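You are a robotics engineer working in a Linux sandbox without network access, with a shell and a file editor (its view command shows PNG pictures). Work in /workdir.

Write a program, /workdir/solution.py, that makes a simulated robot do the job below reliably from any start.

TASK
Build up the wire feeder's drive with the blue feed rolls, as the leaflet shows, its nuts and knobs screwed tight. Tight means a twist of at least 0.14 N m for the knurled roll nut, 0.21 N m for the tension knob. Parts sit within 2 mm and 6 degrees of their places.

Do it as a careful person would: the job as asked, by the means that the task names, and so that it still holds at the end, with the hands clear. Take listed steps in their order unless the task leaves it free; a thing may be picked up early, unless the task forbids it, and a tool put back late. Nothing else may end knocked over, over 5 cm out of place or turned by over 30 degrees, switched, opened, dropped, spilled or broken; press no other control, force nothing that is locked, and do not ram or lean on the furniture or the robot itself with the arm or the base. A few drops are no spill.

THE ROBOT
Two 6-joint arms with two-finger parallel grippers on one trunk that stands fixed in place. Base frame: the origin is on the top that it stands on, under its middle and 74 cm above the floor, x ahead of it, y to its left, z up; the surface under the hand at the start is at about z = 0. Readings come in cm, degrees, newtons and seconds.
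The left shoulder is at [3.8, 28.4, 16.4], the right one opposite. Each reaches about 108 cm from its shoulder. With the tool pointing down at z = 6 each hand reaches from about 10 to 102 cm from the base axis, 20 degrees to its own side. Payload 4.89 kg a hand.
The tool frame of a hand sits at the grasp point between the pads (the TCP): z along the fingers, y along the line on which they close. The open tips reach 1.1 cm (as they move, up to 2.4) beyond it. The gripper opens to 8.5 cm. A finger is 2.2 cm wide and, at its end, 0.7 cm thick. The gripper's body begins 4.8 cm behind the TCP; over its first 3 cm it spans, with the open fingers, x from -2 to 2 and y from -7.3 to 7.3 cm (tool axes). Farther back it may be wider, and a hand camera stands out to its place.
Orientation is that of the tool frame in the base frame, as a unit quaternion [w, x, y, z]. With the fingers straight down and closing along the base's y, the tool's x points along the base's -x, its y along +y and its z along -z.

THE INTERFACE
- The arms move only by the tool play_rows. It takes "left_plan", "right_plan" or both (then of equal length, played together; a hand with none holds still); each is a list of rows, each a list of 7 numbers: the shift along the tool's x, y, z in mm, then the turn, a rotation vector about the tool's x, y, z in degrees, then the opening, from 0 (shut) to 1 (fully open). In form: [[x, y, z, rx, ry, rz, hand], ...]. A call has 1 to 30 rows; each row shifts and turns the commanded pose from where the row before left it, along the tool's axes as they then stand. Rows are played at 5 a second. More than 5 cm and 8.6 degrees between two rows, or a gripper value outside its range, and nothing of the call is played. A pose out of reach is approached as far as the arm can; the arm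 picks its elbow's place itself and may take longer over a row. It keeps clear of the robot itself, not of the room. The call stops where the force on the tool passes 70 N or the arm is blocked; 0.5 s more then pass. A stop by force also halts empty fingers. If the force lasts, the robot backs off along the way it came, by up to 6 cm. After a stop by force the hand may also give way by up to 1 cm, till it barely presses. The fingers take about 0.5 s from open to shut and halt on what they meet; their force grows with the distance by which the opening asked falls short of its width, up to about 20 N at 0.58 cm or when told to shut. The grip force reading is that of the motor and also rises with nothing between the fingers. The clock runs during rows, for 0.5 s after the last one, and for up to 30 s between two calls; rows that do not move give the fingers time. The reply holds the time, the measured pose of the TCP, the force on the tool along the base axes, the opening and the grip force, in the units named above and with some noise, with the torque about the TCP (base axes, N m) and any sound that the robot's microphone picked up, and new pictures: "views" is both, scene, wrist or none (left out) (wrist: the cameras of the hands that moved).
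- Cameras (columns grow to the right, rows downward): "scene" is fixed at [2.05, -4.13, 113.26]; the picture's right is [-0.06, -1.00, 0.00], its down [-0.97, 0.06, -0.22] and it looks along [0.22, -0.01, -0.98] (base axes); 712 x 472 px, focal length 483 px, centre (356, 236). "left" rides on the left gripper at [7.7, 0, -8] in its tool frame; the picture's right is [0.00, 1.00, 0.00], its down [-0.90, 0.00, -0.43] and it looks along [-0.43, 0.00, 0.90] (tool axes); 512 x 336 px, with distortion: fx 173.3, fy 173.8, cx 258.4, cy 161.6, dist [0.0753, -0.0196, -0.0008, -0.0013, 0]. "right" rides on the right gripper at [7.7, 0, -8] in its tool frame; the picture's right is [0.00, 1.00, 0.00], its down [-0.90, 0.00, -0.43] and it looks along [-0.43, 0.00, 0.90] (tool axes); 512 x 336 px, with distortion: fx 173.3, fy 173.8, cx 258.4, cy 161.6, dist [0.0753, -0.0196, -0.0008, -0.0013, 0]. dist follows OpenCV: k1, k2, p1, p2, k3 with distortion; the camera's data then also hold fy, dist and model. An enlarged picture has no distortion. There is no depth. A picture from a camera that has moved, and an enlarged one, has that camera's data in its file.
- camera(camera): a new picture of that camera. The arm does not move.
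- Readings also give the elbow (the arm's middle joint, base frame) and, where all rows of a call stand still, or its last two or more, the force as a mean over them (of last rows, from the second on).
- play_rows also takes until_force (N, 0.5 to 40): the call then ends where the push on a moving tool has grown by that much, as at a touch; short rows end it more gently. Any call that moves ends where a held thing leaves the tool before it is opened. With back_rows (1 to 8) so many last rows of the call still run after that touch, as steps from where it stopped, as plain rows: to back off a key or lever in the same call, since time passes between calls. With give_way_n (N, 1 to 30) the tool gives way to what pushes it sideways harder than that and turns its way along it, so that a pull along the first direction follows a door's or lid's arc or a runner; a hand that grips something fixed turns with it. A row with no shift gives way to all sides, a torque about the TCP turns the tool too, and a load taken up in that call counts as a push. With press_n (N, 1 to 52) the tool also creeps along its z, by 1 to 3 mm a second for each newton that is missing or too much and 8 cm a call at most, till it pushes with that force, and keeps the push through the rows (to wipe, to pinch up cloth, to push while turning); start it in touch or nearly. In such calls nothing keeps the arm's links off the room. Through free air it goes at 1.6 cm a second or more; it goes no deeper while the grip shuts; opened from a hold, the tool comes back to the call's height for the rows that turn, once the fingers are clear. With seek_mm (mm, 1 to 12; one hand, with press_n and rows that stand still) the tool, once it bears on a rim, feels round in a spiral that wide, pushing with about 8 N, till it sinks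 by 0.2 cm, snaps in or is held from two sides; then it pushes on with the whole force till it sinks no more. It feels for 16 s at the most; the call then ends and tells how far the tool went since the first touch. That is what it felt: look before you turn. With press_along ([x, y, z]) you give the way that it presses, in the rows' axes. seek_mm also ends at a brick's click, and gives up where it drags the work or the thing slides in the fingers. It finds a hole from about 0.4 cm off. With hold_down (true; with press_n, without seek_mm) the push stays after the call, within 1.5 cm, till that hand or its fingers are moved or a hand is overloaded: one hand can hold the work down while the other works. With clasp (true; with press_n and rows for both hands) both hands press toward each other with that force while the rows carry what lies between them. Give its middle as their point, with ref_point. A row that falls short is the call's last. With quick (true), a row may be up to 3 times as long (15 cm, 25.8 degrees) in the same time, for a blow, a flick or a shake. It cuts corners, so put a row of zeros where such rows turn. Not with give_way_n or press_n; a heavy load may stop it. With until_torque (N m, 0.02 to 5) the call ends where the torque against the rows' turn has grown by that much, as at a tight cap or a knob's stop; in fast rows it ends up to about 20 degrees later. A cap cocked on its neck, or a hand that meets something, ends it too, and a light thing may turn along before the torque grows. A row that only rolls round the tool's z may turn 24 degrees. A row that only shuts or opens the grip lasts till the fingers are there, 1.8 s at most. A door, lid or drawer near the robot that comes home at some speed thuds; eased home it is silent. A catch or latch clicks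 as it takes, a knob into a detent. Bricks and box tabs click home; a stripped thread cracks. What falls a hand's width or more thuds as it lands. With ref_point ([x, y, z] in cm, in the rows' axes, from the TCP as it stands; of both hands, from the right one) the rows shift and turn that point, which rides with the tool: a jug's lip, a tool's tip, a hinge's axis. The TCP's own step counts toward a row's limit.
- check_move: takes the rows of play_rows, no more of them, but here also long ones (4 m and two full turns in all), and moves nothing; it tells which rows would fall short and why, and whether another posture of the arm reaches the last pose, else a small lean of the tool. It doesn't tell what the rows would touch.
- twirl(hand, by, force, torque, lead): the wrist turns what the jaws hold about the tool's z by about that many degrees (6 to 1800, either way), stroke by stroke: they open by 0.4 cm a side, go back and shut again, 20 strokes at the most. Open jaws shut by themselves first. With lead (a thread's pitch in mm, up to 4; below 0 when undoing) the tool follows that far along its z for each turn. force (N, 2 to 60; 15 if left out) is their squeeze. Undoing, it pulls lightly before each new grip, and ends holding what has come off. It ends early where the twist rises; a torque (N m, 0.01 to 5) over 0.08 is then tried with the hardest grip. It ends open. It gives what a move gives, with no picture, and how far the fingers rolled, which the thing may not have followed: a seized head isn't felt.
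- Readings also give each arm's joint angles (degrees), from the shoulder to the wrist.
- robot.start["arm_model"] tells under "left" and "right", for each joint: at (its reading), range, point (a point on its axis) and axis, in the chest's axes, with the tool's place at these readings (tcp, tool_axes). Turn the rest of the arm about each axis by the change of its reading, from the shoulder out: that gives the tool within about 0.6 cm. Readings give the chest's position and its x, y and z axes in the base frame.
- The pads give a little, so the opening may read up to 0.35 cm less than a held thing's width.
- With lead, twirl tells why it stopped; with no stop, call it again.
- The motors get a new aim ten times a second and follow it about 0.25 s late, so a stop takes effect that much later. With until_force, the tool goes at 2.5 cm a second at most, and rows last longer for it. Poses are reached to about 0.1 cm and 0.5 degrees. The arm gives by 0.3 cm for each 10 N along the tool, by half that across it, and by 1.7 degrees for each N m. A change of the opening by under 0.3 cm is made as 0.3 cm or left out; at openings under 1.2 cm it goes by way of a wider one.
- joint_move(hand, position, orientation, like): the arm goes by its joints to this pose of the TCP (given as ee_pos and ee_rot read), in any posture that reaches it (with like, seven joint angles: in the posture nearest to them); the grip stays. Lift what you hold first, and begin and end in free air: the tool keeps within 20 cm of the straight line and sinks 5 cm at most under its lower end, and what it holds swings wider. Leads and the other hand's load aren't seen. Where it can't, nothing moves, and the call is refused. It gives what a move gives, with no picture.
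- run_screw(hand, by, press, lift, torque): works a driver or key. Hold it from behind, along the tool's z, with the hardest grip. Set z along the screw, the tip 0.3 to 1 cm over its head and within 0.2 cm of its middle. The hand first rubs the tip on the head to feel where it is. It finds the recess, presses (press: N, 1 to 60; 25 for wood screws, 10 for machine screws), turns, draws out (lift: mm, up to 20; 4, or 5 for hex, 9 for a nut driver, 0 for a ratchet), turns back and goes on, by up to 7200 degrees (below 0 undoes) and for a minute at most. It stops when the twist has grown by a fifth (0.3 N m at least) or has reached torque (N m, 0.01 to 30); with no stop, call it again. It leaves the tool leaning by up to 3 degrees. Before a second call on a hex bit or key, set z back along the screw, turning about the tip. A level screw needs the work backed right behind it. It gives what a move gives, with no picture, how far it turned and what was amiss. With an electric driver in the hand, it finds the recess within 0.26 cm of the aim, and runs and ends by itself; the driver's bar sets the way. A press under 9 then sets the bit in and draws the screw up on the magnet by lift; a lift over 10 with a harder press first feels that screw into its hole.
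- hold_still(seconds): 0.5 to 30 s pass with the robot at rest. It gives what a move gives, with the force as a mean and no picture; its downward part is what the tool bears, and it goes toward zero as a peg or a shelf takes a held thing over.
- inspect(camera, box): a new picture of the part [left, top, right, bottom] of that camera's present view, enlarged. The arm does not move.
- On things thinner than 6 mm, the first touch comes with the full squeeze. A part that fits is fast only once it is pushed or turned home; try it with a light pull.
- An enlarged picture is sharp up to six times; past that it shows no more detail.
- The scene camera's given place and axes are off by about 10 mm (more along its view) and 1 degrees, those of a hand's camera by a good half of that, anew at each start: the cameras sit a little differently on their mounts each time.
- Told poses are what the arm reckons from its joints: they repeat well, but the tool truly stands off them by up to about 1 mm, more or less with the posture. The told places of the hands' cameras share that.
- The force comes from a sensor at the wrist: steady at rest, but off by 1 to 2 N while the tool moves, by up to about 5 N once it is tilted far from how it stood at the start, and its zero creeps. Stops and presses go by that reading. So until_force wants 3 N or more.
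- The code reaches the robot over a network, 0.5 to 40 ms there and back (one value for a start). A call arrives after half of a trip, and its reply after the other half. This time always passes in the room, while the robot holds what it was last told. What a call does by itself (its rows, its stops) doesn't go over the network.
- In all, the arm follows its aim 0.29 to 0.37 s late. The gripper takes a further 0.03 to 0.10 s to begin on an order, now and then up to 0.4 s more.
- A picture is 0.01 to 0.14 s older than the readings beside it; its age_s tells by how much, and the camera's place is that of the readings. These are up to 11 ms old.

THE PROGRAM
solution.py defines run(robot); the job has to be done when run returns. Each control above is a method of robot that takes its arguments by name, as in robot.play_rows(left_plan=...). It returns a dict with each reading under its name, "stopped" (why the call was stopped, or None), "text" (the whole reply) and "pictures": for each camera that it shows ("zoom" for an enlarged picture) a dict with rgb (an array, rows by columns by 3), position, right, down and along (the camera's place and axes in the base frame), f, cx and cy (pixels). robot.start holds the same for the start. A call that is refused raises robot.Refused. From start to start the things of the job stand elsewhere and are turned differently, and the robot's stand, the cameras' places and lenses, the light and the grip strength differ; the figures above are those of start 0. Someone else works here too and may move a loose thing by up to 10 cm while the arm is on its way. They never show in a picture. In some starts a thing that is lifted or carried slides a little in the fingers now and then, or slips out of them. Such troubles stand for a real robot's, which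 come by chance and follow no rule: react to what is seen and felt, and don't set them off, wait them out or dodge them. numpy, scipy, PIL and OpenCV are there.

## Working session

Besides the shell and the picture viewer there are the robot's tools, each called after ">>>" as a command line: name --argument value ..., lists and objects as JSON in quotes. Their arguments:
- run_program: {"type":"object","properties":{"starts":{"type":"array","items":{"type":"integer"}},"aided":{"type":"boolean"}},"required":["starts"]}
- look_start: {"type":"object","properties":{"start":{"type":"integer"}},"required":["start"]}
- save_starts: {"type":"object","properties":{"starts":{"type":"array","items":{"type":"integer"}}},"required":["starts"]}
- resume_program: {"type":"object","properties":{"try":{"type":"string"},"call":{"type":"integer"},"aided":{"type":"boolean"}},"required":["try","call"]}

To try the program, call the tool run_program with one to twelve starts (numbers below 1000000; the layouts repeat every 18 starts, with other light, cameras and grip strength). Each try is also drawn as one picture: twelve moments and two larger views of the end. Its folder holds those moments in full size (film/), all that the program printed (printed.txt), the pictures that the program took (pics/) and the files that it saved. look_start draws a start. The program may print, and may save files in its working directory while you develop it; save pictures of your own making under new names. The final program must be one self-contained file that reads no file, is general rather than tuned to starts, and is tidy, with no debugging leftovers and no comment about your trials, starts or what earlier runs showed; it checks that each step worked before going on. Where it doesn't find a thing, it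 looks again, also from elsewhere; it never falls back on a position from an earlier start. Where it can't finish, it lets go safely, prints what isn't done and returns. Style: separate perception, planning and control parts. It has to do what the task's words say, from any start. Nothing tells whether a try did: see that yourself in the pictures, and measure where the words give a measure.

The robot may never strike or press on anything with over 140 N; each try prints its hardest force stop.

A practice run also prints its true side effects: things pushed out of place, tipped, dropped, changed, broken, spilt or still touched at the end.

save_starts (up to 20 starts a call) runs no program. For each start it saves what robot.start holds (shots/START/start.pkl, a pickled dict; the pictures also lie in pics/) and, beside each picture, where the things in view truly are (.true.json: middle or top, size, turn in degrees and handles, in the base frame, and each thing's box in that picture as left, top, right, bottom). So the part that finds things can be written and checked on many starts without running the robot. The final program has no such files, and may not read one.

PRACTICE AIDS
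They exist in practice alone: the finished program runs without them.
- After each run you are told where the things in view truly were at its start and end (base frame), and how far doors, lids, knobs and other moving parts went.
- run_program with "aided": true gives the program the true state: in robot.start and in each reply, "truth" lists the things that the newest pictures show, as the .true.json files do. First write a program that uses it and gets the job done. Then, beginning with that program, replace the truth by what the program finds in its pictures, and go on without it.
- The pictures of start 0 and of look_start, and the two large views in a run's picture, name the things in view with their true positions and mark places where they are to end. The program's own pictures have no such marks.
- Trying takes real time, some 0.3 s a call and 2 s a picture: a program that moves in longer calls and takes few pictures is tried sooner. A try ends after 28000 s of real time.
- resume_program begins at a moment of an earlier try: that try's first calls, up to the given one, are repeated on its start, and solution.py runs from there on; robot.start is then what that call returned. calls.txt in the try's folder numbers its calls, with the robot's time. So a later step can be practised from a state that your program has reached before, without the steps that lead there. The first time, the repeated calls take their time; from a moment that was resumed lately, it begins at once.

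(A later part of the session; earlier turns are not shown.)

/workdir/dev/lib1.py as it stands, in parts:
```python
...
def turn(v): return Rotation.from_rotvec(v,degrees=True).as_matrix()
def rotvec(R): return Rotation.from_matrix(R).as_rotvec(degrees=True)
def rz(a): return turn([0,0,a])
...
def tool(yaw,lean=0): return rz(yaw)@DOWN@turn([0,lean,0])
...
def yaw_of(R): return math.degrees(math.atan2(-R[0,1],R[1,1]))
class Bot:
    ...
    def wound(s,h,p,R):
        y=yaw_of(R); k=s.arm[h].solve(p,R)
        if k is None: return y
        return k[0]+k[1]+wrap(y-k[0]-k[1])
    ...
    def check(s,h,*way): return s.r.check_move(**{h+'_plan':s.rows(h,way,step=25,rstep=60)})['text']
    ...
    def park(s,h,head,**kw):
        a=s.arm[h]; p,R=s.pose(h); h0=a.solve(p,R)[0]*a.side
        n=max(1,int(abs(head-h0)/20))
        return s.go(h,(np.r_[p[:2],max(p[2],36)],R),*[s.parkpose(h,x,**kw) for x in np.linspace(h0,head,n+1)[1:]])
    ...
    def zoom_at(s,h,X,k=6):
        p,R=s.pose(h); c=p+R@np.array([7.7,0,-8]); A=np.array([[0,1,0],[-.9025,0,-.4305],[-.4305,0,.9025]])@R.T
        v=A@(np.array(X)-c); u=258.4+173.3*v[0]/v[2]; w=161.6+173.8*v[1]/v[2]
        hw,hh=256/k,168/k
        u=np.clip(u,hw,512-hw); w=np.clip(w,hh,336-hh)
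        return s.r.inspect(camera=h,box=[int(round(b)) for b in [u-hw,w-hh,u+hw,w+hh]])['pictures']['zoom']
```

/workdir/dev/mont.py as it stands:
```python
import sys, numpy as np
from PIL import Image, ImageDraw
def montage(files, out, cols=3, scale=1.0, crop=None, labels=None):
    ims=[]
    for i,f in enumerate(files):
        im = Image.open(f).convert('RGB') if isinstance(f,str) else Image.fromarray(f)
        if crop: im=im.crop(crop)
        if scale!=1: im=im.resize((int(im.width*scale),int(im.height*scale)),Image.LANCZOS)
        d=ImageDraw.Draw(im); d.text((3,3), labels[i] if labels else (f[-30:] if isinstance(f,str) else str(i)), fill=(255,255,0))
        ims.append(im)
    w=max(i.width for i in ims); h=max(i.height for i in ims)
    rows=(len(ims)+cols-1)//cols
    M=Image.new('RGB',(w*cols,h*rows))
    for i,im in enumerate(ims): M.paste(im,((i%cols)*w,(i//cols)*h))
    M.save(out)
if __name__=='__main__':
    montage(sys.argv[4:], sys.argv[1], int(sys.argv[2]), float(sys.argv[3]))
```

View /workdir/out/a.png

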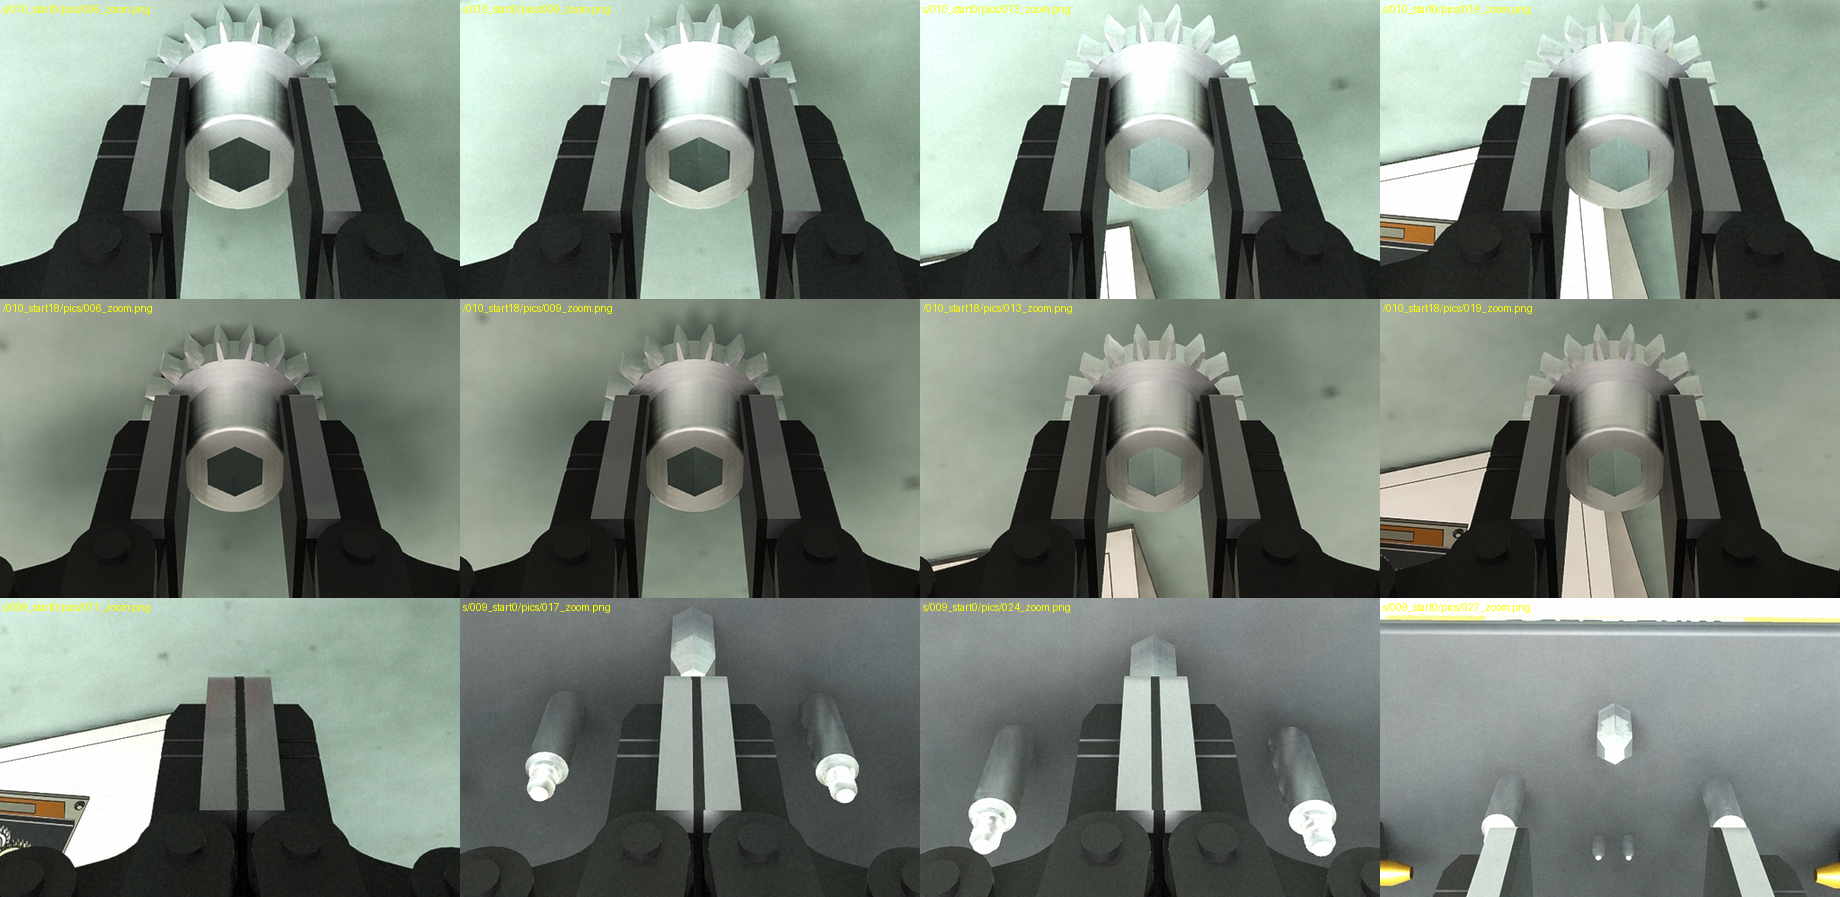

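```bash
cd /workdir
cat > dev/lib2.py <<'EOF'
class Hand:
    def __init__(s,b,name):
        s.b=b; s.h=name; s.arm=b.arm[name]; s.aim=s.pose(); s.op=1.
    def pose(s): return s.b.pose(s.h)
    def get(s,k): return s.b.last[s.h+'_'+k]
    def send(s,rows,trust=.5,**kw):
        for i in range(0,len(rows),30):
            part=[[float(x) for x in r] for r in rows[i:i+30]]
            s.b.last=s.b.r.play_rows(**{s.h+'_plan':part},**kw); s.op=part[-1][6]
            p,R=s.aim
            for r in part: p=p+R@r[:3]/10; R=R@turn(r[3:6])
            q,S=s.pose(); k=1 if s.b.last['stopped'] or 'press_n' in kw or 'give_way_n' in kw else trust
            s.aim=p+k*(q-p),turn(k*rotvec(S@R.T))@R
            if s.b.last['stopped']: return False
        return True
    def rows(s,way,step=4.5,rstep=8.,op=None):
        p,R=s.aim; out=[]
        if op is None: op=s.op
        for p1,R1 in way:
            p1=np.array(p1,float); y0,y1=s.b.wound(s.h,p,R),s.b.wound(s.h,p1,R1)
            T0=rz(-y0)@R; dT=rotvec(T0.T@rz(-y1)@R1); p0=p
            n=max(1,math.ceil(max(np.linalg.norm(p1-p0)/step,(abs(y1-y0)+np.linalg.norm(dT))/rstep)))
            for t in np.arange(1,n+1)/n:
                q=p0+t*(p1-p0); S=rz(y0+t*(y1-y0))@T0@turn(t*dT)
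                out.append([*(R.T@(q-p)*10),*rotvec(R.T@S),op]); p,R=q,S
        return out
    def go(s,*way,op=None,step=4.5,**kw): return s.send(s.rows(way,op=op,step=step),**kw)
    def grip(s,gap): return s.send([[0]*6+[gap/8.52]],trust=0)
    def still(s,n,**kw): return s.send([[0]*6+[s.op]]*n,**kw)
    def st(s,tag=''):
        p,R=s.pose(); l=s.b.last
        print('%-9s'%tag,'%.0f'%l['time_s'],p,'%.1f'%yaw_of(R),'F',s.get('contact_force'),'M',s.get('moment'),'g',s.get('finger_gap'),(l['stopped'] or '')[:110])
    def extra(s):
        t=' | '.join(x for x in s.b.last['text'].split('\n') if not x.startswith(('left_','right_','chest','time_s','left joints','right joints','stopped in')))
        if t: print('   >>',t)
def ext(gap):
    c=gap/11.43-.0854; return 1.1+5.715*(math.sqrt(1-c*c)-.7536)
PL=np.array([29.0,-10.066,0]); PY=0.17
def W(x,y,z): return PL+rz(PY)@np.array([x,y,z])
def pick(H,xy,tip,yaw,w):
    z=tip+ext(w); R=tool(yaw); p,S=H.aim
    H.go(([*p[:2],18],S),([*xy,18],R),op=(w+1.4)/8.52); H.go(([*xy,z+3],R)); H.go(([*xy,z+1],R)); H.go(([*xy,z],R))
    H.grip(0); H.st('gripped'); H.b.zoom_at(H.h,H.pose()[0]+[0,0,-2],4); q=H.pose()[0]
    ok=H.go(([*xy,z+2],R),step=.7) and H.go(([*xy,z+10],R),step=3); H.st('lifted')
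    return q-[*xy,0]
def hover(H,t,yaw):
    R=tool(yaw); p,S=H.aim
    H.go(([*p[:2],t[2]+3],S),(t+[0,0,3],R),step=3); H.go((t+[0,0,1],R)); H.go((t,R)); print('   err',(H.pose()[0]-t)*10)
    H.b.zoom_at(H.h,H.pose()[0]+[0,0,-2],4)
def lower(H,depth,f=8,st=.4):
    p,R=H.aim
    for i in range(1,int(depth/st)+2):
        ok=H.go((p-[0,0,i*st],R),step=.15,until_force=f,trust=0); H.st(' down')
        if not ok: break
def leave(H,w,at):
    H.grip(w+.7); p,R=H.aim; H.go((p+[0,0,7],R),step=2); H.b.zoom_at(H.h,at,4)
EOF
cat > dev/e7.py <<'EOF'
def run(robot):
    b=Bot(robot); b.park('right',100); H=Hand(b,'left')
    o=pick(H,(44.5,15.1),1.0,-15,2.0); hover(H,W(-2.466,0,7.6+.3+o[2]),PY)
    lower(H,3.5); H.still(4,press_n=12); H.st('press'); H.extra(); print('foot',H.pose()[0][2]-o[2]); leave(H,2,W(-2.466,0,6))
    o=pick(H,(20.3,5.6),1.4,1-4.59,2.28); hover(H,W(0,3.4,8.45+.3+o[2]),PY)
    lower(H,4.2); H.still(4,press_n=12); H.st('press'); H.extra(); print('foot',H.pose()[0][2]-o[2]); leave(H,2.28,W(0,3.4,6))
    o=pick(H,(43.7,-28.6),1.4,5+4.59,2.28); hover(H,W(0,-3.4,8.45+.3+o[2]),PY)
    lower(H,4.2); H.still(4,press_n=12); H.st('press'); H.extra(); print('foot',H.pose()[0][2]-o[2]); leave(H,2.28,W(0,-3.4,6))
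EOF
cat dev/lib1.py dev/lib2.py dev/e7.py > solution.py
```

```text
(no output)
```

>>> run_program --starts '[0]' --aided true

```text
start 0: the program ran to its end; ended at 94 s after 80 calls; force stops 0; side effects: none; picture: runs/012_start0/film.png
truly, at the start (base frame, cm): drive pinion middle [44.5, 15.1, 1.2], turned 15.0 degrees; brass wire guide middle [30.9, -32.5, 2.0], turned -113.0 degrees; carrier gear middle [20.3, 5.6, 1.3], turned 46.0 degrees; blue feed roll middle [52.0, 28.6, 0.7], turned 106.0 degrees; pressure arm middle [34.1, 29.8, 1.5], turned 11.0 degrees; carrier gear middle [43.7, -28.6, 1.3], turned 80.0 degrees; blue feed roll middle [29.6, -49.6, 0.7], turned -42.0 degrees; pressure arm middle [45.6, -12.0, 1.5], turned -73.0 degrees; knurled roll nut middle [25.3, 19.9, 0.9], turned -39.0 degrees; tension knob middle [16.1, 23.3, 1.3], turned 2.0 degrees; knurled roll nut middle [18.8, -4.6, 0.9], turned -111.0 degrees; tension knob middle [15.1, -18.9, 1.3], turned -85.0 degrees; feeder leaflet middle [62.2, -9.2, 13.3], turned -91.0 degrees; red feed roll middle [33.5, 17.5, 0.7], turned -90.0 degrees
truly, at the end (base frame, cm): drive pinion middle [26.5, -10.0, 6.2], turned 30.0 degrees; brass wire guide middle [30.9, -32.5, 2.0], turned -113.0 degrees; carrier gear middle [29.0, -6.6, 6.3], turned 49.0 degrees; blue feed roll middle [52.0, 28.6, 0.7], turned 106.0 degrees; pressure arm middle [34.1, 29.8, 1.5], turned 11.0 degrees; carrier gear middle [29.0, -13.4, 6.3], turned 72.0 degrees; pressure arm middle [45.6, -12.0, 1.5], turned -73.0 degrees; knurled roll nut middle [25.3, 19.9, 0.9], turned -39.0 degrees; tension knob middle [16.1, 23.3, 1.3], turned 2.0 degrees; knurled roll nut middle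 [18.8, -4.6, 0.9], turned -111.0 degrees; tension knob middle [15.1, -18.9, 1.3], turned -85.0 degrees; red feed roll middle [33.5, -37.5, 0.7], turned -90.0 degrees; feeder leaflet middle [62.2, -9.2, 13.3], turned -91.0 degrees; red feed roll middle [33.5, 17.5, 0.7], turned -90.0 degrees
 [0.08, -0.19, 0.02] g 2.16 
 down     48 [29.03 -6.69 11.91] 0.3 F [-1.3, -0.7, 0.0] M [0.1, -0.19, 0.02] g 2.16 
 down     49 [29.   -6.68 11.49] 0.3 F [-1.2, -0.7, 0.4] M [0.1, -0.18, 0.0] g 2.16 
 down     51 [29.01 -6.65 11.14] 0.3 F [-0.5, -1.3, 0.6] M [0.24, -0.08, 0.01] g 2.16 
 down     52 [29.01 -6.65 10.69] 0.3 F [-0.9, -1.1, 0.1] M [0.2, -0.13, 0.0] g 2.16 
 down     53 [29.03 -6.64 10.32] 0.3 F [-1.7, -0.2, -0.3] M [0.02, -0.24, 0.02] g 2.16 
 down     54 [29.03 -6.65  9.99] 0.3 F [-1.2, -0.5, 0.9] M [0.08, -0.19, 0.02] g 2.16 
 down     56 [29.05 -6.62  9.54] 0.3 F [-1.1, -0.7, 0.0] M [0.11, -0.15, 0.02] g 2.16 
 down     57 [29.02 -6.63  9.19] 0.3 F [-1.2, -1.0, 0.3] M [0.14, -0.2, 0.01] g 2.16 
 down     58 [29.02 -6.64  8.92] 0.3 F [-1.0, 0.3, 4.0] M [0.06, -0.08, 0.01] g 2.16 
 down     59 [29.02 -6.64  8.92] 0.3 F [-0.6, -0.5, 0.9] M [0.05, -0.13, 0.01] g 2.16 stopped in row 3 (left hand): the force on the tool changed by as much as was asked; the commanded pose now li
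press     61 [29.02 -6.64  8.92] 0.3 F [-2.5, 1.8, 10.9] M [0.13, -0.09, 0.01] g 2.16 
foot 5.0
gripped   70 [ 43.72 -28.61   3.91] 9.6 F [-1.1, -0.6, 1.4] M [0.1, -0.16, 0.01] g 2.16 
lifted    72 [ 43.69 -28.59  13.83] 9.6 F [-0.8, -0.8, -0.7] M [0.12, -0.12, 0.0] g 2.16 
   err [-0.    0.26 -0.3 ]
 down     77 [ 28.99 -13.41  12.31] 0.5 F [-0.8, -1.4, 0.6] M [0.2, -0.13, 0.02] g 2.16 
 down     78 [ 28.99 -13.41  11.89] 0.5 F [-0.6, -1.6, 0.0] M [0.23, -0.1, 0.02] g 2.16 
 down     80 [ 29.03 -13.44  11.49] 0.5 F [-1.2, -0.2, -0.1] M [0.03, -0.17, 0.01] g 2.16 
 down     81 [ 28.99 -13.46  11.13] 0.5 F [-0.1, -0.8, 0.6] M [0.13, 0.0, 0.02] g 2.16 
 down     82 [ 29.02 -13.46  10.67] 0.5 F [-0.9, -0.5, 0.9] M [0.06, -0.13, 0.01] g 2.16 
 down     83 [ 29.   -13.43  10.34] 0.5 F [-1.1, -0.6, 0.3] M [0.1, -0.17, 0.01] g 2.16 
 down     84 [ 29.   -13.43   9.9 ] 0.5 F [-1.0, -1.1, 0.8] M [0.15, -0.15, 0.02] g 2.16 
 down     86 [ 28.98 -13.44   9.6 ] 0.5 F [-1.2, -0.9, 0.5] M [0.13, -0.18, 0.02] g 2.16 
 down     87 [ 28.98 -13.43   9.16] 0.5 F [-1.8, -1.3, 0.1] M [0.18, -0.27, 0.01] g 2.16 
 down     88 [ 29.   -13.45   8.87] 0.5 F [-1.2, 0.1, 2.0] M [0.09, -0.12, 0.0] g 2.16 
 down     90 [ 28.99 -13.45   8.86] 0.5 F [-0.6, -0.9, 0.1] M [0.12, -0.11, 0.01] g 2.16 stopped in row 3 (left hand): the force on the tool changed by as much as was asked; the commanded pose now li
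press     91 [ 29.   -13.45   8.82] 0.3 F [-3.0, 2.3, 11.8] M [0.19, -0.15, -0.05] g 2.16 
foot 4.91
```

```bash
cd /workdir; python3 - <<'EOF'
import re
s=open('dev/lib2.py').read()
s=s.replace("""    for i in range(1,int(depth/st)+2):
        ok=H.go((p-[0,0,i*st],R),step=.15,until_force=f,trust=0); H.st(' down')
        if not ok: break""","""    ok=H.go((p-[0,0,depth],R),step=.2,until_force=f,trust=0); H.st(' down')""")
s+='''
def seat(H,o,depth,n=12):
    lower(H,depth); print('foot',H.pose()[0][2]-o[2]); H.still(4,press_n=n); H.st('press'); H.extra(); print('foot',H.pose()[0][2]-o[2])
'''
open('dev/lib2.py','w').write(s)
EOF
cat > dev/e7.py <<'EOF'
def run(robot):
    b=Bot(robot); H=Hand(b,'left')
    o=pick(H,(30.9,-32.5),2.0,-113,1.2); hover(H,W(2,0,6.1+.4+o[2]),PY-90); seat(H,o,2); leave(H,1.2,W(2,0,7))
    o=pick(H,(52,28.6),.3,0,3.9); hover(H,W(0,3.4,8.45+.3+o[2]),PY-90); seat(H,o,3); leave(H,3.9,W(0,3.4,7))
    b.park('left',100); b.park('right',0); H=Hand(b,'right')
    o=pick(H,(29.6,-49.6),.3,0,3.9); hover(H,W(0,-3.4,8.45+.3+o[2]),PY+90); seat(H,o,3); leave(H,3.9,W(0,-3.4,7))
    o=pick(H,(18.8,-4.6),.4,90,2.6); hover(H,W(0,-3.4,8.45+.3+o[2]),PY+90); seat(H,o,2,5)
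    b.zoom_at('right',H.pose()[0]+[0,0,-2],4)
EOF
cat dev/lib1.py dev/lib2.py dev/e7.py > solution.py
```

```text
(no output)
```

>>> resume_program --try "runs/012_start0" --call 80 --aided true

```text
start 0: the program ran to its end; ended at 190 s after 69 calls; force stops 0; side effects: wf nut1 is still touched; picture: runs/013_start0/film.png
truly, at the start (base frame, cm): drive pinion middle [44.5, 15.1, 1.2], turned 15.0 degrees; brass wire guide middle [30.9, -32.5, 2.0], turned -113.0 degrees; carrier gear middle [20.3, 5.6, 1.3], turned 46.0 degrees; blue feed roll middle [52.0, 28.6, 0.7], turned 106.0 degrees; pressure arm middle [34.1, 29.8, 1.5], turned 11.0 degrees; carrier gear middle [43.7, -28.6, 1.3], turned 80.0 degrees; blue feed roll middle [29.6, -49.6, 0.7], turned -42.0 degrees; pressure arm middle [45.6, -12.0, 1.5], turned -73.0 degrees; knurled roll nut middle [25.3, 19.9, 0.9], turned -39.0 degrees; tension knob middle [16.1, 23.3, 1.3], turned 2.0 degrees; knurled roll nut middle [18.8, -4.6, 0.9], turned -111.0 degrees; tension knob middle [15.1, -18.9, 1.3], turned -85.0 degrees; feeder leaflet middle [62.2, -9.2, 13.3], turned -91.0 degrees; red feed roll middle [33.5, 17.5, 0.7], turned -90.0 degrees
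truly, at the end (base frame, cm): drive pinion middle [26.5, -10.0, 6.2], turned 30.0 degrees; brass wire guide middle [31.0, -10.4, 8.1], turned -90.0 degrees; carrier gear middle [29.0, -6.6, 6.3], turned 49.0 degrees; blue feed roll middle [29.0, -6.7, 6.9], turned 16.0 degrees; pressure arm middle [34.1, 29.8, 1.5], turned 11.0 degrees; carrier gear middle [29.0, -13.4, 6.3], turned 72.0 degrees; blue feed roll middle [29.0, -13.5, 6.9], turned 45.0 degrees; pressure arm middle [45.6, -12.0, 1.5], turned -73.0 degrees; knurled roll nut middle [25.3, 19.9, 0.9], turned -39.0 degrees; tension knob middle [16.1, 23.3, 1.3], turned 2.0 degrees; knurled roll nut middle [29.0, -13.4, 9.2], turned -107.0 degrees; tension knob middle [15.1, -18.9, 1.3], turned -85.0 degrees; feeder leaflet middle [62.2, -9.2, 13.3], turned -91.0 degrees; red feed roll middle [33.5, 17.5, 0.7], turned -90.0 degrees
gripped   102 [ 31.   -32.21   4.45] -110.9 F [-1.2, -0.6, 0.1] M [0.09, -0.19, 0.01] g 1.21 
lifted    104 [ 30.85 -32.41  14.48] -112.3 F [-1.5, -1.1, -1.5] M [0.16, -0.24, 0.0] g 1.21 
   err [-0.3 -0.5 -0.1]
 down     110 [ 31.01 -10.13  10.85] -89.8 F [-0.6, -1.4, 0.4] M [0.17, -0.13, 0.03] g 1.21 stopped in row 4 (left hand): the force on the tool changed by as much as was asked; the commanded pose now li
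foot 6.3999999999999995
press     111 [ 31.02 -10.15  10.85] -89.8 F [-2.2, 1.2, 12.1] M [0.24, -0.05, 0.02] g 1.21 
foot 6.3999999999999995
gripped   122 [52.02 28.63  2.56] -0.0 F [-1.5, -1.6, -0.2] M [0.24, -0.26, 0.01] g 3.76 
lifted    124 [52.02 28.62 12.63] -0.0 F [-1.4, -0.6, -1.6] M [0.07, -0.22, 0.0] g 3.76 
   err [-0.4   0.36 -0.5 ]
 down     133 [29.   -6.7   8.79] -89.8 F [-1.3, -0.7, 0.4] M [0.11, -0.18, 0.01] g 3.76 stopped in row 15 (left hand): the force on the tool changed by as much as was asked; the commanded pose now l
foot 6.229999999999999
press     135 [29.   -6.7   8.79] -89.8 F [-3.1, 1.9, 10.4] M [0.16, -0.15, 0.0] g 3.76 
foot 6.229999999999999
gripped   159 [ 29.63 -49.61   2.98] 0.1 F [-0.4, 0.5, 0.0] M [-0.08, -0.06, 0.01] g 3.81 
lifted    161 [ 29.57 -49.61  12.68] -0.5 F [1.1, 1.4, -1.4] M [-0.21, 0.17, -0.02] g 3.81 
   err [ 0.3  -0.24  0.6 ]
 down     170 [ 29.03 -13.44   9.19] 90.0 F [1.0, 0.1, -0.2] M [-0.01, 0.14, 0.01] g 3.76 stopped in row 15 (right hand): the force on the tool changed by as much as was asked; the commanded pose now 
foot 6.209999999999999
press     171 [ 29.03 -13.41   9.06] 90.1 F [-2.2, 2.0, 11.4] M [-0.09, 0.14, 0.05] g 3.76 
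foot 6.08
gripped   180 [18.8  -4.61  2.82] 90.0 F [0.0, 0.6, 0.6] M [-0.1, -0.01, 0.0] g 2.57 
lifted    184 [18.78 -4.47 12.83] 90.0 F [0.6, -0.1, -0.6] M [0.0, 0.08, 0.0] g 2.57 
   err [-0.   -0.04 -0.2 ]
 down     188 [ 28.98 -13.48  11.18] 90.1 F [0.6, 0.4, 0.7] M [0.0, 0.13, 0.01] g 2.52 stopped in row 4 (right hand): the force on the tool changed by as much as was asked; the commanded pose now l
foot 8.36
press     190 [ 28.98 -13.48  11.18] 90.1 F [-0.6, -0.5, 5.7] M [-0.06, 0.19, 0.02] g 2.52 
foot 8.36
```

```bash
cd /workdir; python3 dev/mont.py out/a.png 4 0.9 runs/013_start0/pics/*zoom.png; sed -n 78,150p runs/013_start0/calls.txt | tr '\n' ';' | sed 's/ s play_rows//g'
```

```text
78 92.9;79 94.3;80 94.3 s inspect;81 98.0;82 99.2;83 100.0;84 100.8;85 101.8;86 101.8 s inspect;87 103.1;88 104.3;89 106.7;90 107.5;91 108.3;92 108.3 s inspect;93 109.7;94 111.1;95 112.5;96 113.9;97 114.0 s inspect;98 117.2;99 118.4;100 119.2;101 120.0;102 121.6;103 121.7 s inspect;104 122.9;105 124.1;106 127.9;107 128.7;108 129.5;109 129.6 s inspect;110 133.2;111 134.6;112 136.1;113 137.5;114 137.5 s inspect;115 144.1;116 147.0;117 151.8;118 154.7;119 155.9;120 156.7;121 157.5;122 158.7;123 158.7 s inspect;124 159.9;125 161.2;126 164.6;127 165.4;128 166.2;129 166.2 s inspect;130 169.9;131 171.3;132 173.2;133 174.6;134 174.6 s inspect;135 176.2;136 177.7;137 178.5;138 179.4;139 180.4;140 180.5 s inspect;141 181.7;142 183.8;143 185.6;144 186.4;145 187.2;146 187.2 s inspect;147 188.5;148 189.9;149 189.9 s inspect;
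```

View /workdir/out/a.png

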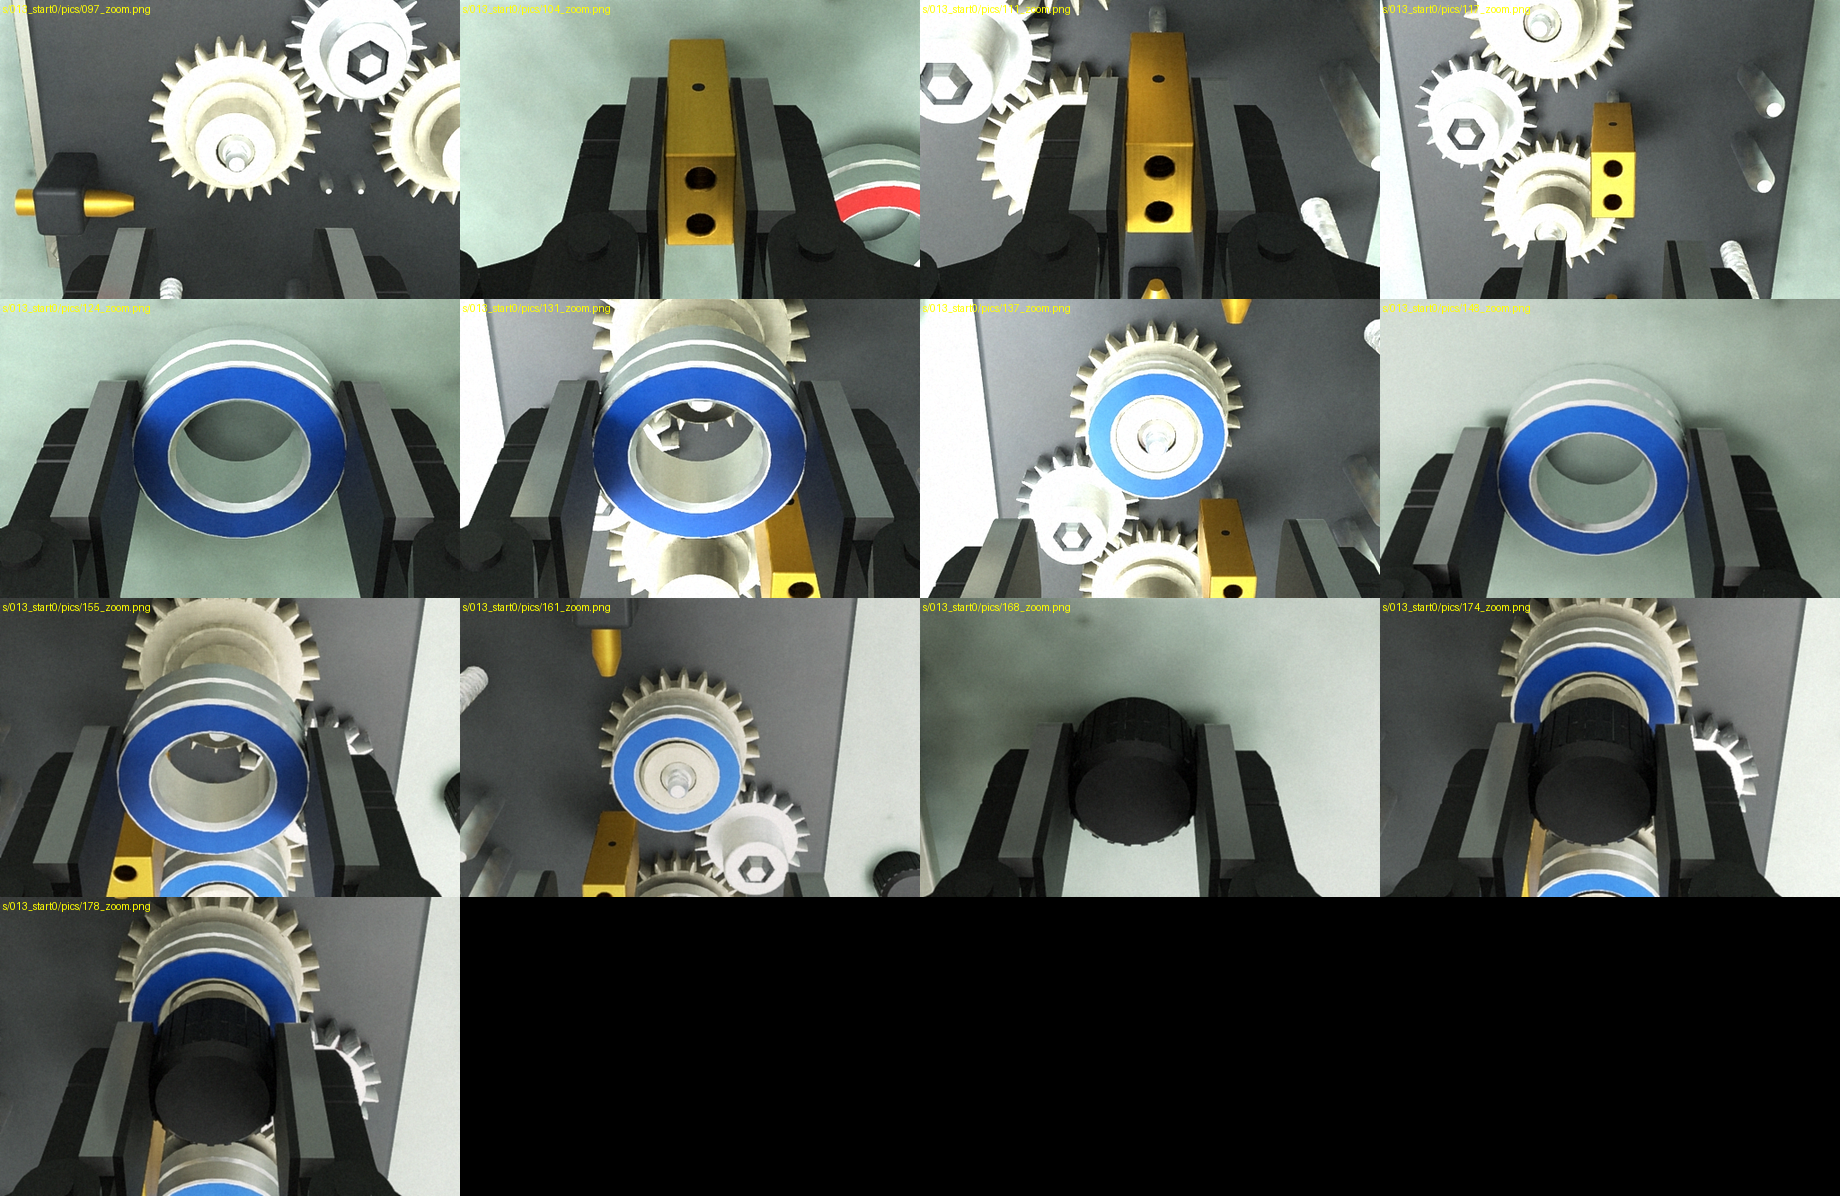

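```bash
cd /workdir; cat > dev/e7.py <<'EOF'
def run(robot):
    b=Bot(robot); H=Hand(b,'right'); H.op=0
    for i in range(4):
        b.last=robot.twirl(hand='right',by=720,torque=.2,lead=1.0,force=15); H.st('twirl'); H.extra()
        b.zoom_at('right',H.pose()[0]+[0,0,-2],4)
        print([ (t['centre'],t['yaw']) for t in robot.camera(camera='right')['truth'] if 'nut' in t['name'] or 'guide' in t['name']])
EOF
cat dev/lib1.py dev/lib2.py dev/e7.py > solution.py
```

```text
(no output)
```

>>> resume_program --try "runs/013_start0" --call 149 --aided true

```text
start 0: the program ran to its end; ended at 347 s after 12 calls; force stops 0; side effects: none; picture: runs/014_start0/film.png
truly, at the start (base frame, cm): drive pinion middle [44.5, 15.1, 1.2], turned 15.0 degrees; brass wire guide middle [30.9, -32.5, 2.0], turned -113.0 degrees; carrier gear middle [20.3, 5.6, 1.3], turned 46.0 degrees; blue feed roll middle [52.0, 28.6, 0.7], turned 106.0 degrees; pressure arm middle [34.1, 29.8, 1.5], turned 11.0 degrees; carrier gear middle [43.7, -28.6, 1.3], turned 80.0 degrees; blue feed roll middle [29.6, -49.6, 0.7], turned -42.0 degrees; pressure arm middle [45.6, -12.0, 1.5], turned -73.0 degrees; knurled roll nut middle [25.3, 19.9, 0.9], turned -39.0 degrees; tension knob middle [16.1, 23.3, 1.3], turned 2.0 degrees; knurled roll nut middle [18.8, -4.6, 0.9], turned -111.0 degrees; tension knob middle [15.1, -18.9, 1.3], turned -85.0 degrees; feeder leaflet middle [62.2, -9.2, 13.3], turned -91.0 degrees; red feed roll middle [33.5, 17.5, 0.7], turned -90.0 degrees
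truly, at the end (base frame, cm): drive pinion middle [26.5, -10.0, 6.2], turned 26.0 degrees; brass wire guide middle [28.9, -10.2, 7.1], turned -86.0 degrees; carrier gear middle [29.0, -6.6, 6.3], turned 55.0 degrees; blue feed roll middle [29.0, -6.5, 6.9], turned 21.0 degrees; pressure arm middle [34.1, 29.8, 1.5], turned 11.0 degrees; carrier gear middle [29.0, -13.4, 6.3], turned 73.0 degrees; blue feed roll middle [29.0, -13.5, 6.9], turned 46.0 degrees; pressure arm middle [45.6, -12.0, 1.5], turned -73.0 degrees; knurled roll nut middle [25.3, 19.9, 0.9], turned -39.0 degrees; tension knob middle [16.1, 23.3, 1.3], turned 2.0 degrees; knurled roll nut middle [29.0, -13.4, 8.6], turned -104.0 degrees; tension knob middle [15.1, -18.9, 1.3], turned -85.0 degrees; red feed roll middle [33.5, -37.5, 0.7], turned -90.0 degrees; feeder leaflet middle [62.2, -9.2, 13.3], turned -91.0 degrees; red feed roll middle [33.5, 17.5, 0.7], turned -90.0 degrees
twirl     230 [ 29.   -13.36  11.01] -89.8 F [-0.3, 0.6, 0.0] M [-0.11, -0.03, 0.0] g 3.84 
   >> fingers rolled: 720.0 | strokes: 5
[([29.1, -10.0, 7.0], -93.0), ([25.3, 19.9, 0.9], -39.0), ([29.0, -13.4, 9.0], -104.0)]
twirl     279 [ 29.03 -13.38  10.71] -89.4 F [0.0, 0.6, -0.2] M [-0.09, 0.0, 0.03] g 3.84 
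   >> fingers rolled: 720.0 | strokes: 5
[([29.1, -9.9, 7.0], -91.0), ([25.3, 19.9, 0.9], -39.0), ([29.0, -13.4, 8.8], -104.0)]
twirl     335 [ 29.01 -13.39  10.79] -30.5 F [-0.4, 0.9, 0.5] M [-0.15, -0.06, 0.0] g 3.84 the twist at the wrist rose to the torque asked for
   >> fingers rolled: 673.0 | strokes: 6 | stopped: the twist at the wrist rose to the torque asked for
[([28.9, -10.2, 7.1], -86.0), ([25.3, 19.9, 0.9], -39.0), ([29.0, -13.4, 8.6], -104.0)]
twirl     347 [ 29.   -13.39  10.85] -31.4 F [0.8, -0.7, -0.8] M [0.08, 0.1, -0.01] g 3.84 the twist at the wrist rose to the torque asked for
   >> fingers rolled: 1.0 | strokes: 2 | stopped: the twist at the wrist rose to the torque asked for
[([28.9, -10.2, 7.1], -86.0), ([25.3, 19.9, 0.9], -39.0), ([29.0, -13.4, 8.6], -104.0)]
```

```bash
cd /workdir; python3 - <<'EOF'
s=open('dev/lib2.py').read()
s=s.replace("""H.go(([*xy,z+3],R)); H.go(([*xy,z+1],R)); H.go(([*xy,z],R))
""","""
    for dz in (3,1,0,0):
        H.go(([*xy,z+dz],R)); e=H.pose()[0]-[*xy,z+dz]
        if np.linalg.norm(e)>.12: H.st('off'); H.extra(); print(H.b.check(H.h,([*xy,z],R))[:300])
""")
open('dev/lib2.py','w').write(s)
EOF
cat > dev/e7.py <<'EOF'
def run(robot):
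    b=Bot(robot); H=Hand(b,'left'); b.park('right',150)
    o=pick(H,(30.9,-32.5),2.0,-113,1.2); hover(H,W(2,0,6.1+.4+o[2]),PY-90); seat(H,o,2); leave(H,1.2,W(2,0,7))
    o=pick(H,(52,28.6),.3,0,3.9); hover(H,W(0,3.4,8.45+.3+o[2]),PY-90); seat(H,o,3); leave(H,3.9,W(0,3.4,7))
    b.park('left',100); b.park('right',0); H=Hand(b,'right')
    o=pick(H,(29.6,-49.6),.3,0,3.9); hover(H,W(0,-3.4,8.45+.3+o[2]),PY+90); seat(H,o,3); leave(H,3.9,W(0,-3.4,7))
    o=pick(H,(18.8,-4.6),.4,90,2.6); hover(H,W(0,-3.4,8.45+.3+o[2]),PY+180); seat(H,o,2,5)
    b.zoom_at('right',H.pose()[0]+[0,0,-2],4)
EOF
cat dev/lib1.py dev/lib2.py dev/e7.py > solution.py
```

```text
(no output)
```

>>> resume_program --try "runs/012_start0" --call 80 --aided true

```text
start 0: the program ran to its end; ended at 196 s after 79 calls; force stops 0; side effects: wf nut1 is still touched; picture: runs/015_start0/film.png
truly, at the start (base frame, cm): drive pinion middle [44.5, 15.1, 1.2], turned 15.0 degrees; brass wire guide middle [30.9, -32.5, 2.0], turned -113.0 degrees; carrier gear middle [20.3, 5.6, 1.3], turned 46.0 degrees; blue feed roll middle [52.0, 28.6, 0.7], turned 106.0 degrees; pressure arm middle [34.1, 29.8, 1.5], turned 11.0 degrees; carrier gear middle [43.7, -28.6, 1.3], turned 80.0 degrees; blue feed roll middle [29.6, -49.6, 0.7], turned -42.0 degrees; pressure arm middle [45.6, -12.0, 1.5], turned -73.0 degrees; knurled roll nut middle [25.3, 19.9, 0.9], turned -39.0 degrees; tension knob middle [16.1, 23.3, 1.3], turned 2.0 degrees; knurled roll nut middle [18.8, -4.6, 0.9], turned -111.0 degrees; tension knob middle [15.1, -18.9, 1.3], turned -85.0 degrees; feeder leaflet middle [62.2, -9.2, 13.3], turned -91.0 degrees; red feed roll middle [33.5, 17.5, 0.7], turned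 -90.0 degrees
truly, at the end (base frame, cm): drive pinion middle [26.5, -10.0, 6.2], turned 30.0 degrees; brass wire guide middle [31.0, -10.0, 7.0], turned -90.0 degrees; carrier gear middle [29.0, -6.6, 6.3], turned 49.0 degrees; blue feed roll middle [37.6, 6.8, 0.7], turned 49.0 degrees; pressure arm middle [34.1, 29.8, 1.5], turned 11.0 degrees; carrier gear middle [29.0, -13.4, 6.3], turned 72.0 degrees; blue feed roll middle [28.7, -30.9, 0.7], turned -1.0 degrees; pressure arm middle [45.6, -12.0, 1.5], turned -73.0 degrees; knurled roll nut middle [25.3, 19.9, 0.9], turned -39.0 degrees; tension knob middle [16.1, 23.3, 1.3], turned 2.0 degrees; knurled roll nut middle [29.0, -13.4, 9.2], turned -17.0 degrees; tension knob middle [15.1, -18.9, 1.3], turned -85.0 degrees; red feed roll middle [33.5, -37.5, 0.7], turned -90.0 degrees; feeder leaflet middle [62.2, -9.2, 13.3], turned -91.0 degrees; red feed roll middle [33.5, 17.5, 0.7], turned -90.0 degrees
in reach
gripped   128 [51.99 28.58  2.57] -0.5 F [-1.3, -0.8, 0.3] M [0.09, -0.22, 0.0] g 3.76 
lifted    131 [51.99 28.56 12.67] 0.1 F [-1.4, -0.7, -0.8] M [0.1, -0.22, -0.01] g 3.76 
   err [0.1  0.06 0.3 ]
 down     138 [29.02 -6.72 10.81] -89.8 F [-1.1, -0.6, 0.2] M [0.08, -0.19, 0.01] g 0.0 stopped in row 6 (left hand): the force on the tool changed by as much as was asked; the commanded pose now li
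foot 8.24
press     139 [29.01 -6.72 10.81] -89.8 F [-3.2, 2.4, 12.3] M [0.16, -0.11, 0.0] g 0.0 
foot 8.24
off       163 [ 29.53 -49.64   3.03] 0.1 F [0.6, 0.2, 0.3] M [-0.03, 0.1, 0.0] g 5.32 
   >> right hand out of reach, approached as far as the arm can: row 1 (row 1: the arm would meet the robot's body; short by 0.4 cm and 0.0 degrees)
right hand would fall short: row 1 (row 1: the arm would meet the robot's body; short by 0.4 cm and 0.0 degrees; no clear posture reaches the last pose from here; it does with the tool turned by [-11.0, 11.0, 0.0] degrees about the base axes)
off       164 [ 29.64 -49.64   2.92] 0.1 F [0.2, 0.4, 0.1] M [-0.07, 0.03, 0.01] g 5.32 
right hand would fall short: row 1 (row 1: the arm would meet the robot's body; short by 0.3 cm and 0.0 degrees; no clear posture reaches the last pose from here; it does with the tool turned by [-11.0, 11.0, 0.0] degrees about the base axes)
gripped   166 [ 29.61 -49.63   2.91] -0.2 F [0.1, 0.7, 0.4] M [-0.13, 0.01, 0.01] g 3.81 
lifted    168 [ 29.54 -49.54  12.67] -0.2 F [1.4, 0.3, -1.0] M [-0.06, 0.2, 0.0] g 3.81 
   err [-0.3  -0.64  0.8 ]
 down     175 [ 29.   -13.52  10.79] 90.2 F [1.0, 0.0, 1.0] M [-0.02, 0.17, 0.02] g 0.0 stopped in row 8 (right hand): the force on the tool changed by as much as was asked; the commanded pose now l
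foot 7.879999999999999
press     176 [ 29.   -13.52  10.79] 90.2 F [-1.6, -1.6, 11.7] M [-0.08, 0.27, 0.01] g 0.0 
foot 7.879999999999999
off       182 [18.75 -4.62  5.72] 90.1 F [-0.2, 0.0, 0.3] M [-0.01, -0.01, 0.01] g 3.96 
every row is in reach
gripped   186 [18.74 -4.6   2.8 ] 90.2 F [0.4, 0.2, -0.1] M [-0.04, 0.08, 0.02] g 2.57 
lifted    188 [18.71 -4.65 12.9 ] 90.2 F [0.7, 0.0, -0.3] M [0.0, 0.11, -0.01] g 2.57 
   err [-0.3  -0.14  0.3 ]
 down     194 [ 28.99 -13.41  11.16] -179.9 F [0.1, 0.9, 1.2] M [-0.05, -0.01, 0.0] g 2.52 stopped in row 4 (right hand): the force on the tool changed by as much as was asked; the commanded pose now l
foot 8.36
press     196 [ 28.99 -13.42  11.16] -179.9 F [-0.3, 3.7, 3.1] M [0.02, -0.01, -0.01] g 2.52 
foot 8.36
```

```bash
cd /workdir
cat > dev/e7.py <<'EOF'
def tr(b,name,near):
    T=[t for t in b.r.camera(camera='left')['truth'] if t['name']==name]
    return min(T,key=lambda t:np.linalg.norm(np.array(t['centre'][:2])-near[:2])) if T else None
def run(robot):
    b=Bot(robot); H=Hand(b,'left'); b.park('right',100)
    name='blue feed roll'; xy=np.array([52,28.6]); R=tool(0); z=2.61
    H.go(([*xy,14],R),op=.65); log=[]
    for i in range(16):
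        H.go(([*xy,z+3],R),op=.65); H.go(([*xy,z],R)); H.grip(0); t0=b.last['time_s']
        to=np.array([44,42.]) if i%2==0 else np.array([58,26.])
        ok=True
        for k,(p,st) in enumerate((([*xy,z+2],.7),([*xy,12],3),([*to,12],3),([*to,z+1],3))):
            ok=H.go((p,R),step=st); q=H.pose()[0]; t=tr(b,name,q)
            d=np.array(t['centre'])-q+[0,0,z-.7] if t else np.ones(3)*99
            if not ok or np.linalg.norm(d)>.22 or t['tilt']>1:
                print(i,k,'dt %.1f'%(b.last['time_s']-t0),q,d,t and (t['tilt'],t['yaw']),H.get('finger_gap'),(b.last['stopped'] or '')[:60]); b.zoom_at('left',q+[0,0,-2],4)
            if not ok or H.get('finger_gap')<1: ok=False; break
        if ok: H.go(([*to,z-.5],R),until_force=5,step=.3)
        H.grip(5.5); q=H.pose()[0]; H.go(([*q[:2],16],R)); t=tr(b,name,q)
        if not ok: print('   landed',t['centre'],t['tilt'])
        if t['tilt']>10: break
        xy=np.array(t['centre'][:2]); H.go(([*xy,14],R))
    print('cycles',i+1,H.get('gripper_force'))
EOF
cat dev/lib1.py dev/lib2.py dev/e7.py > solution.py
```

```text
(no output)
```

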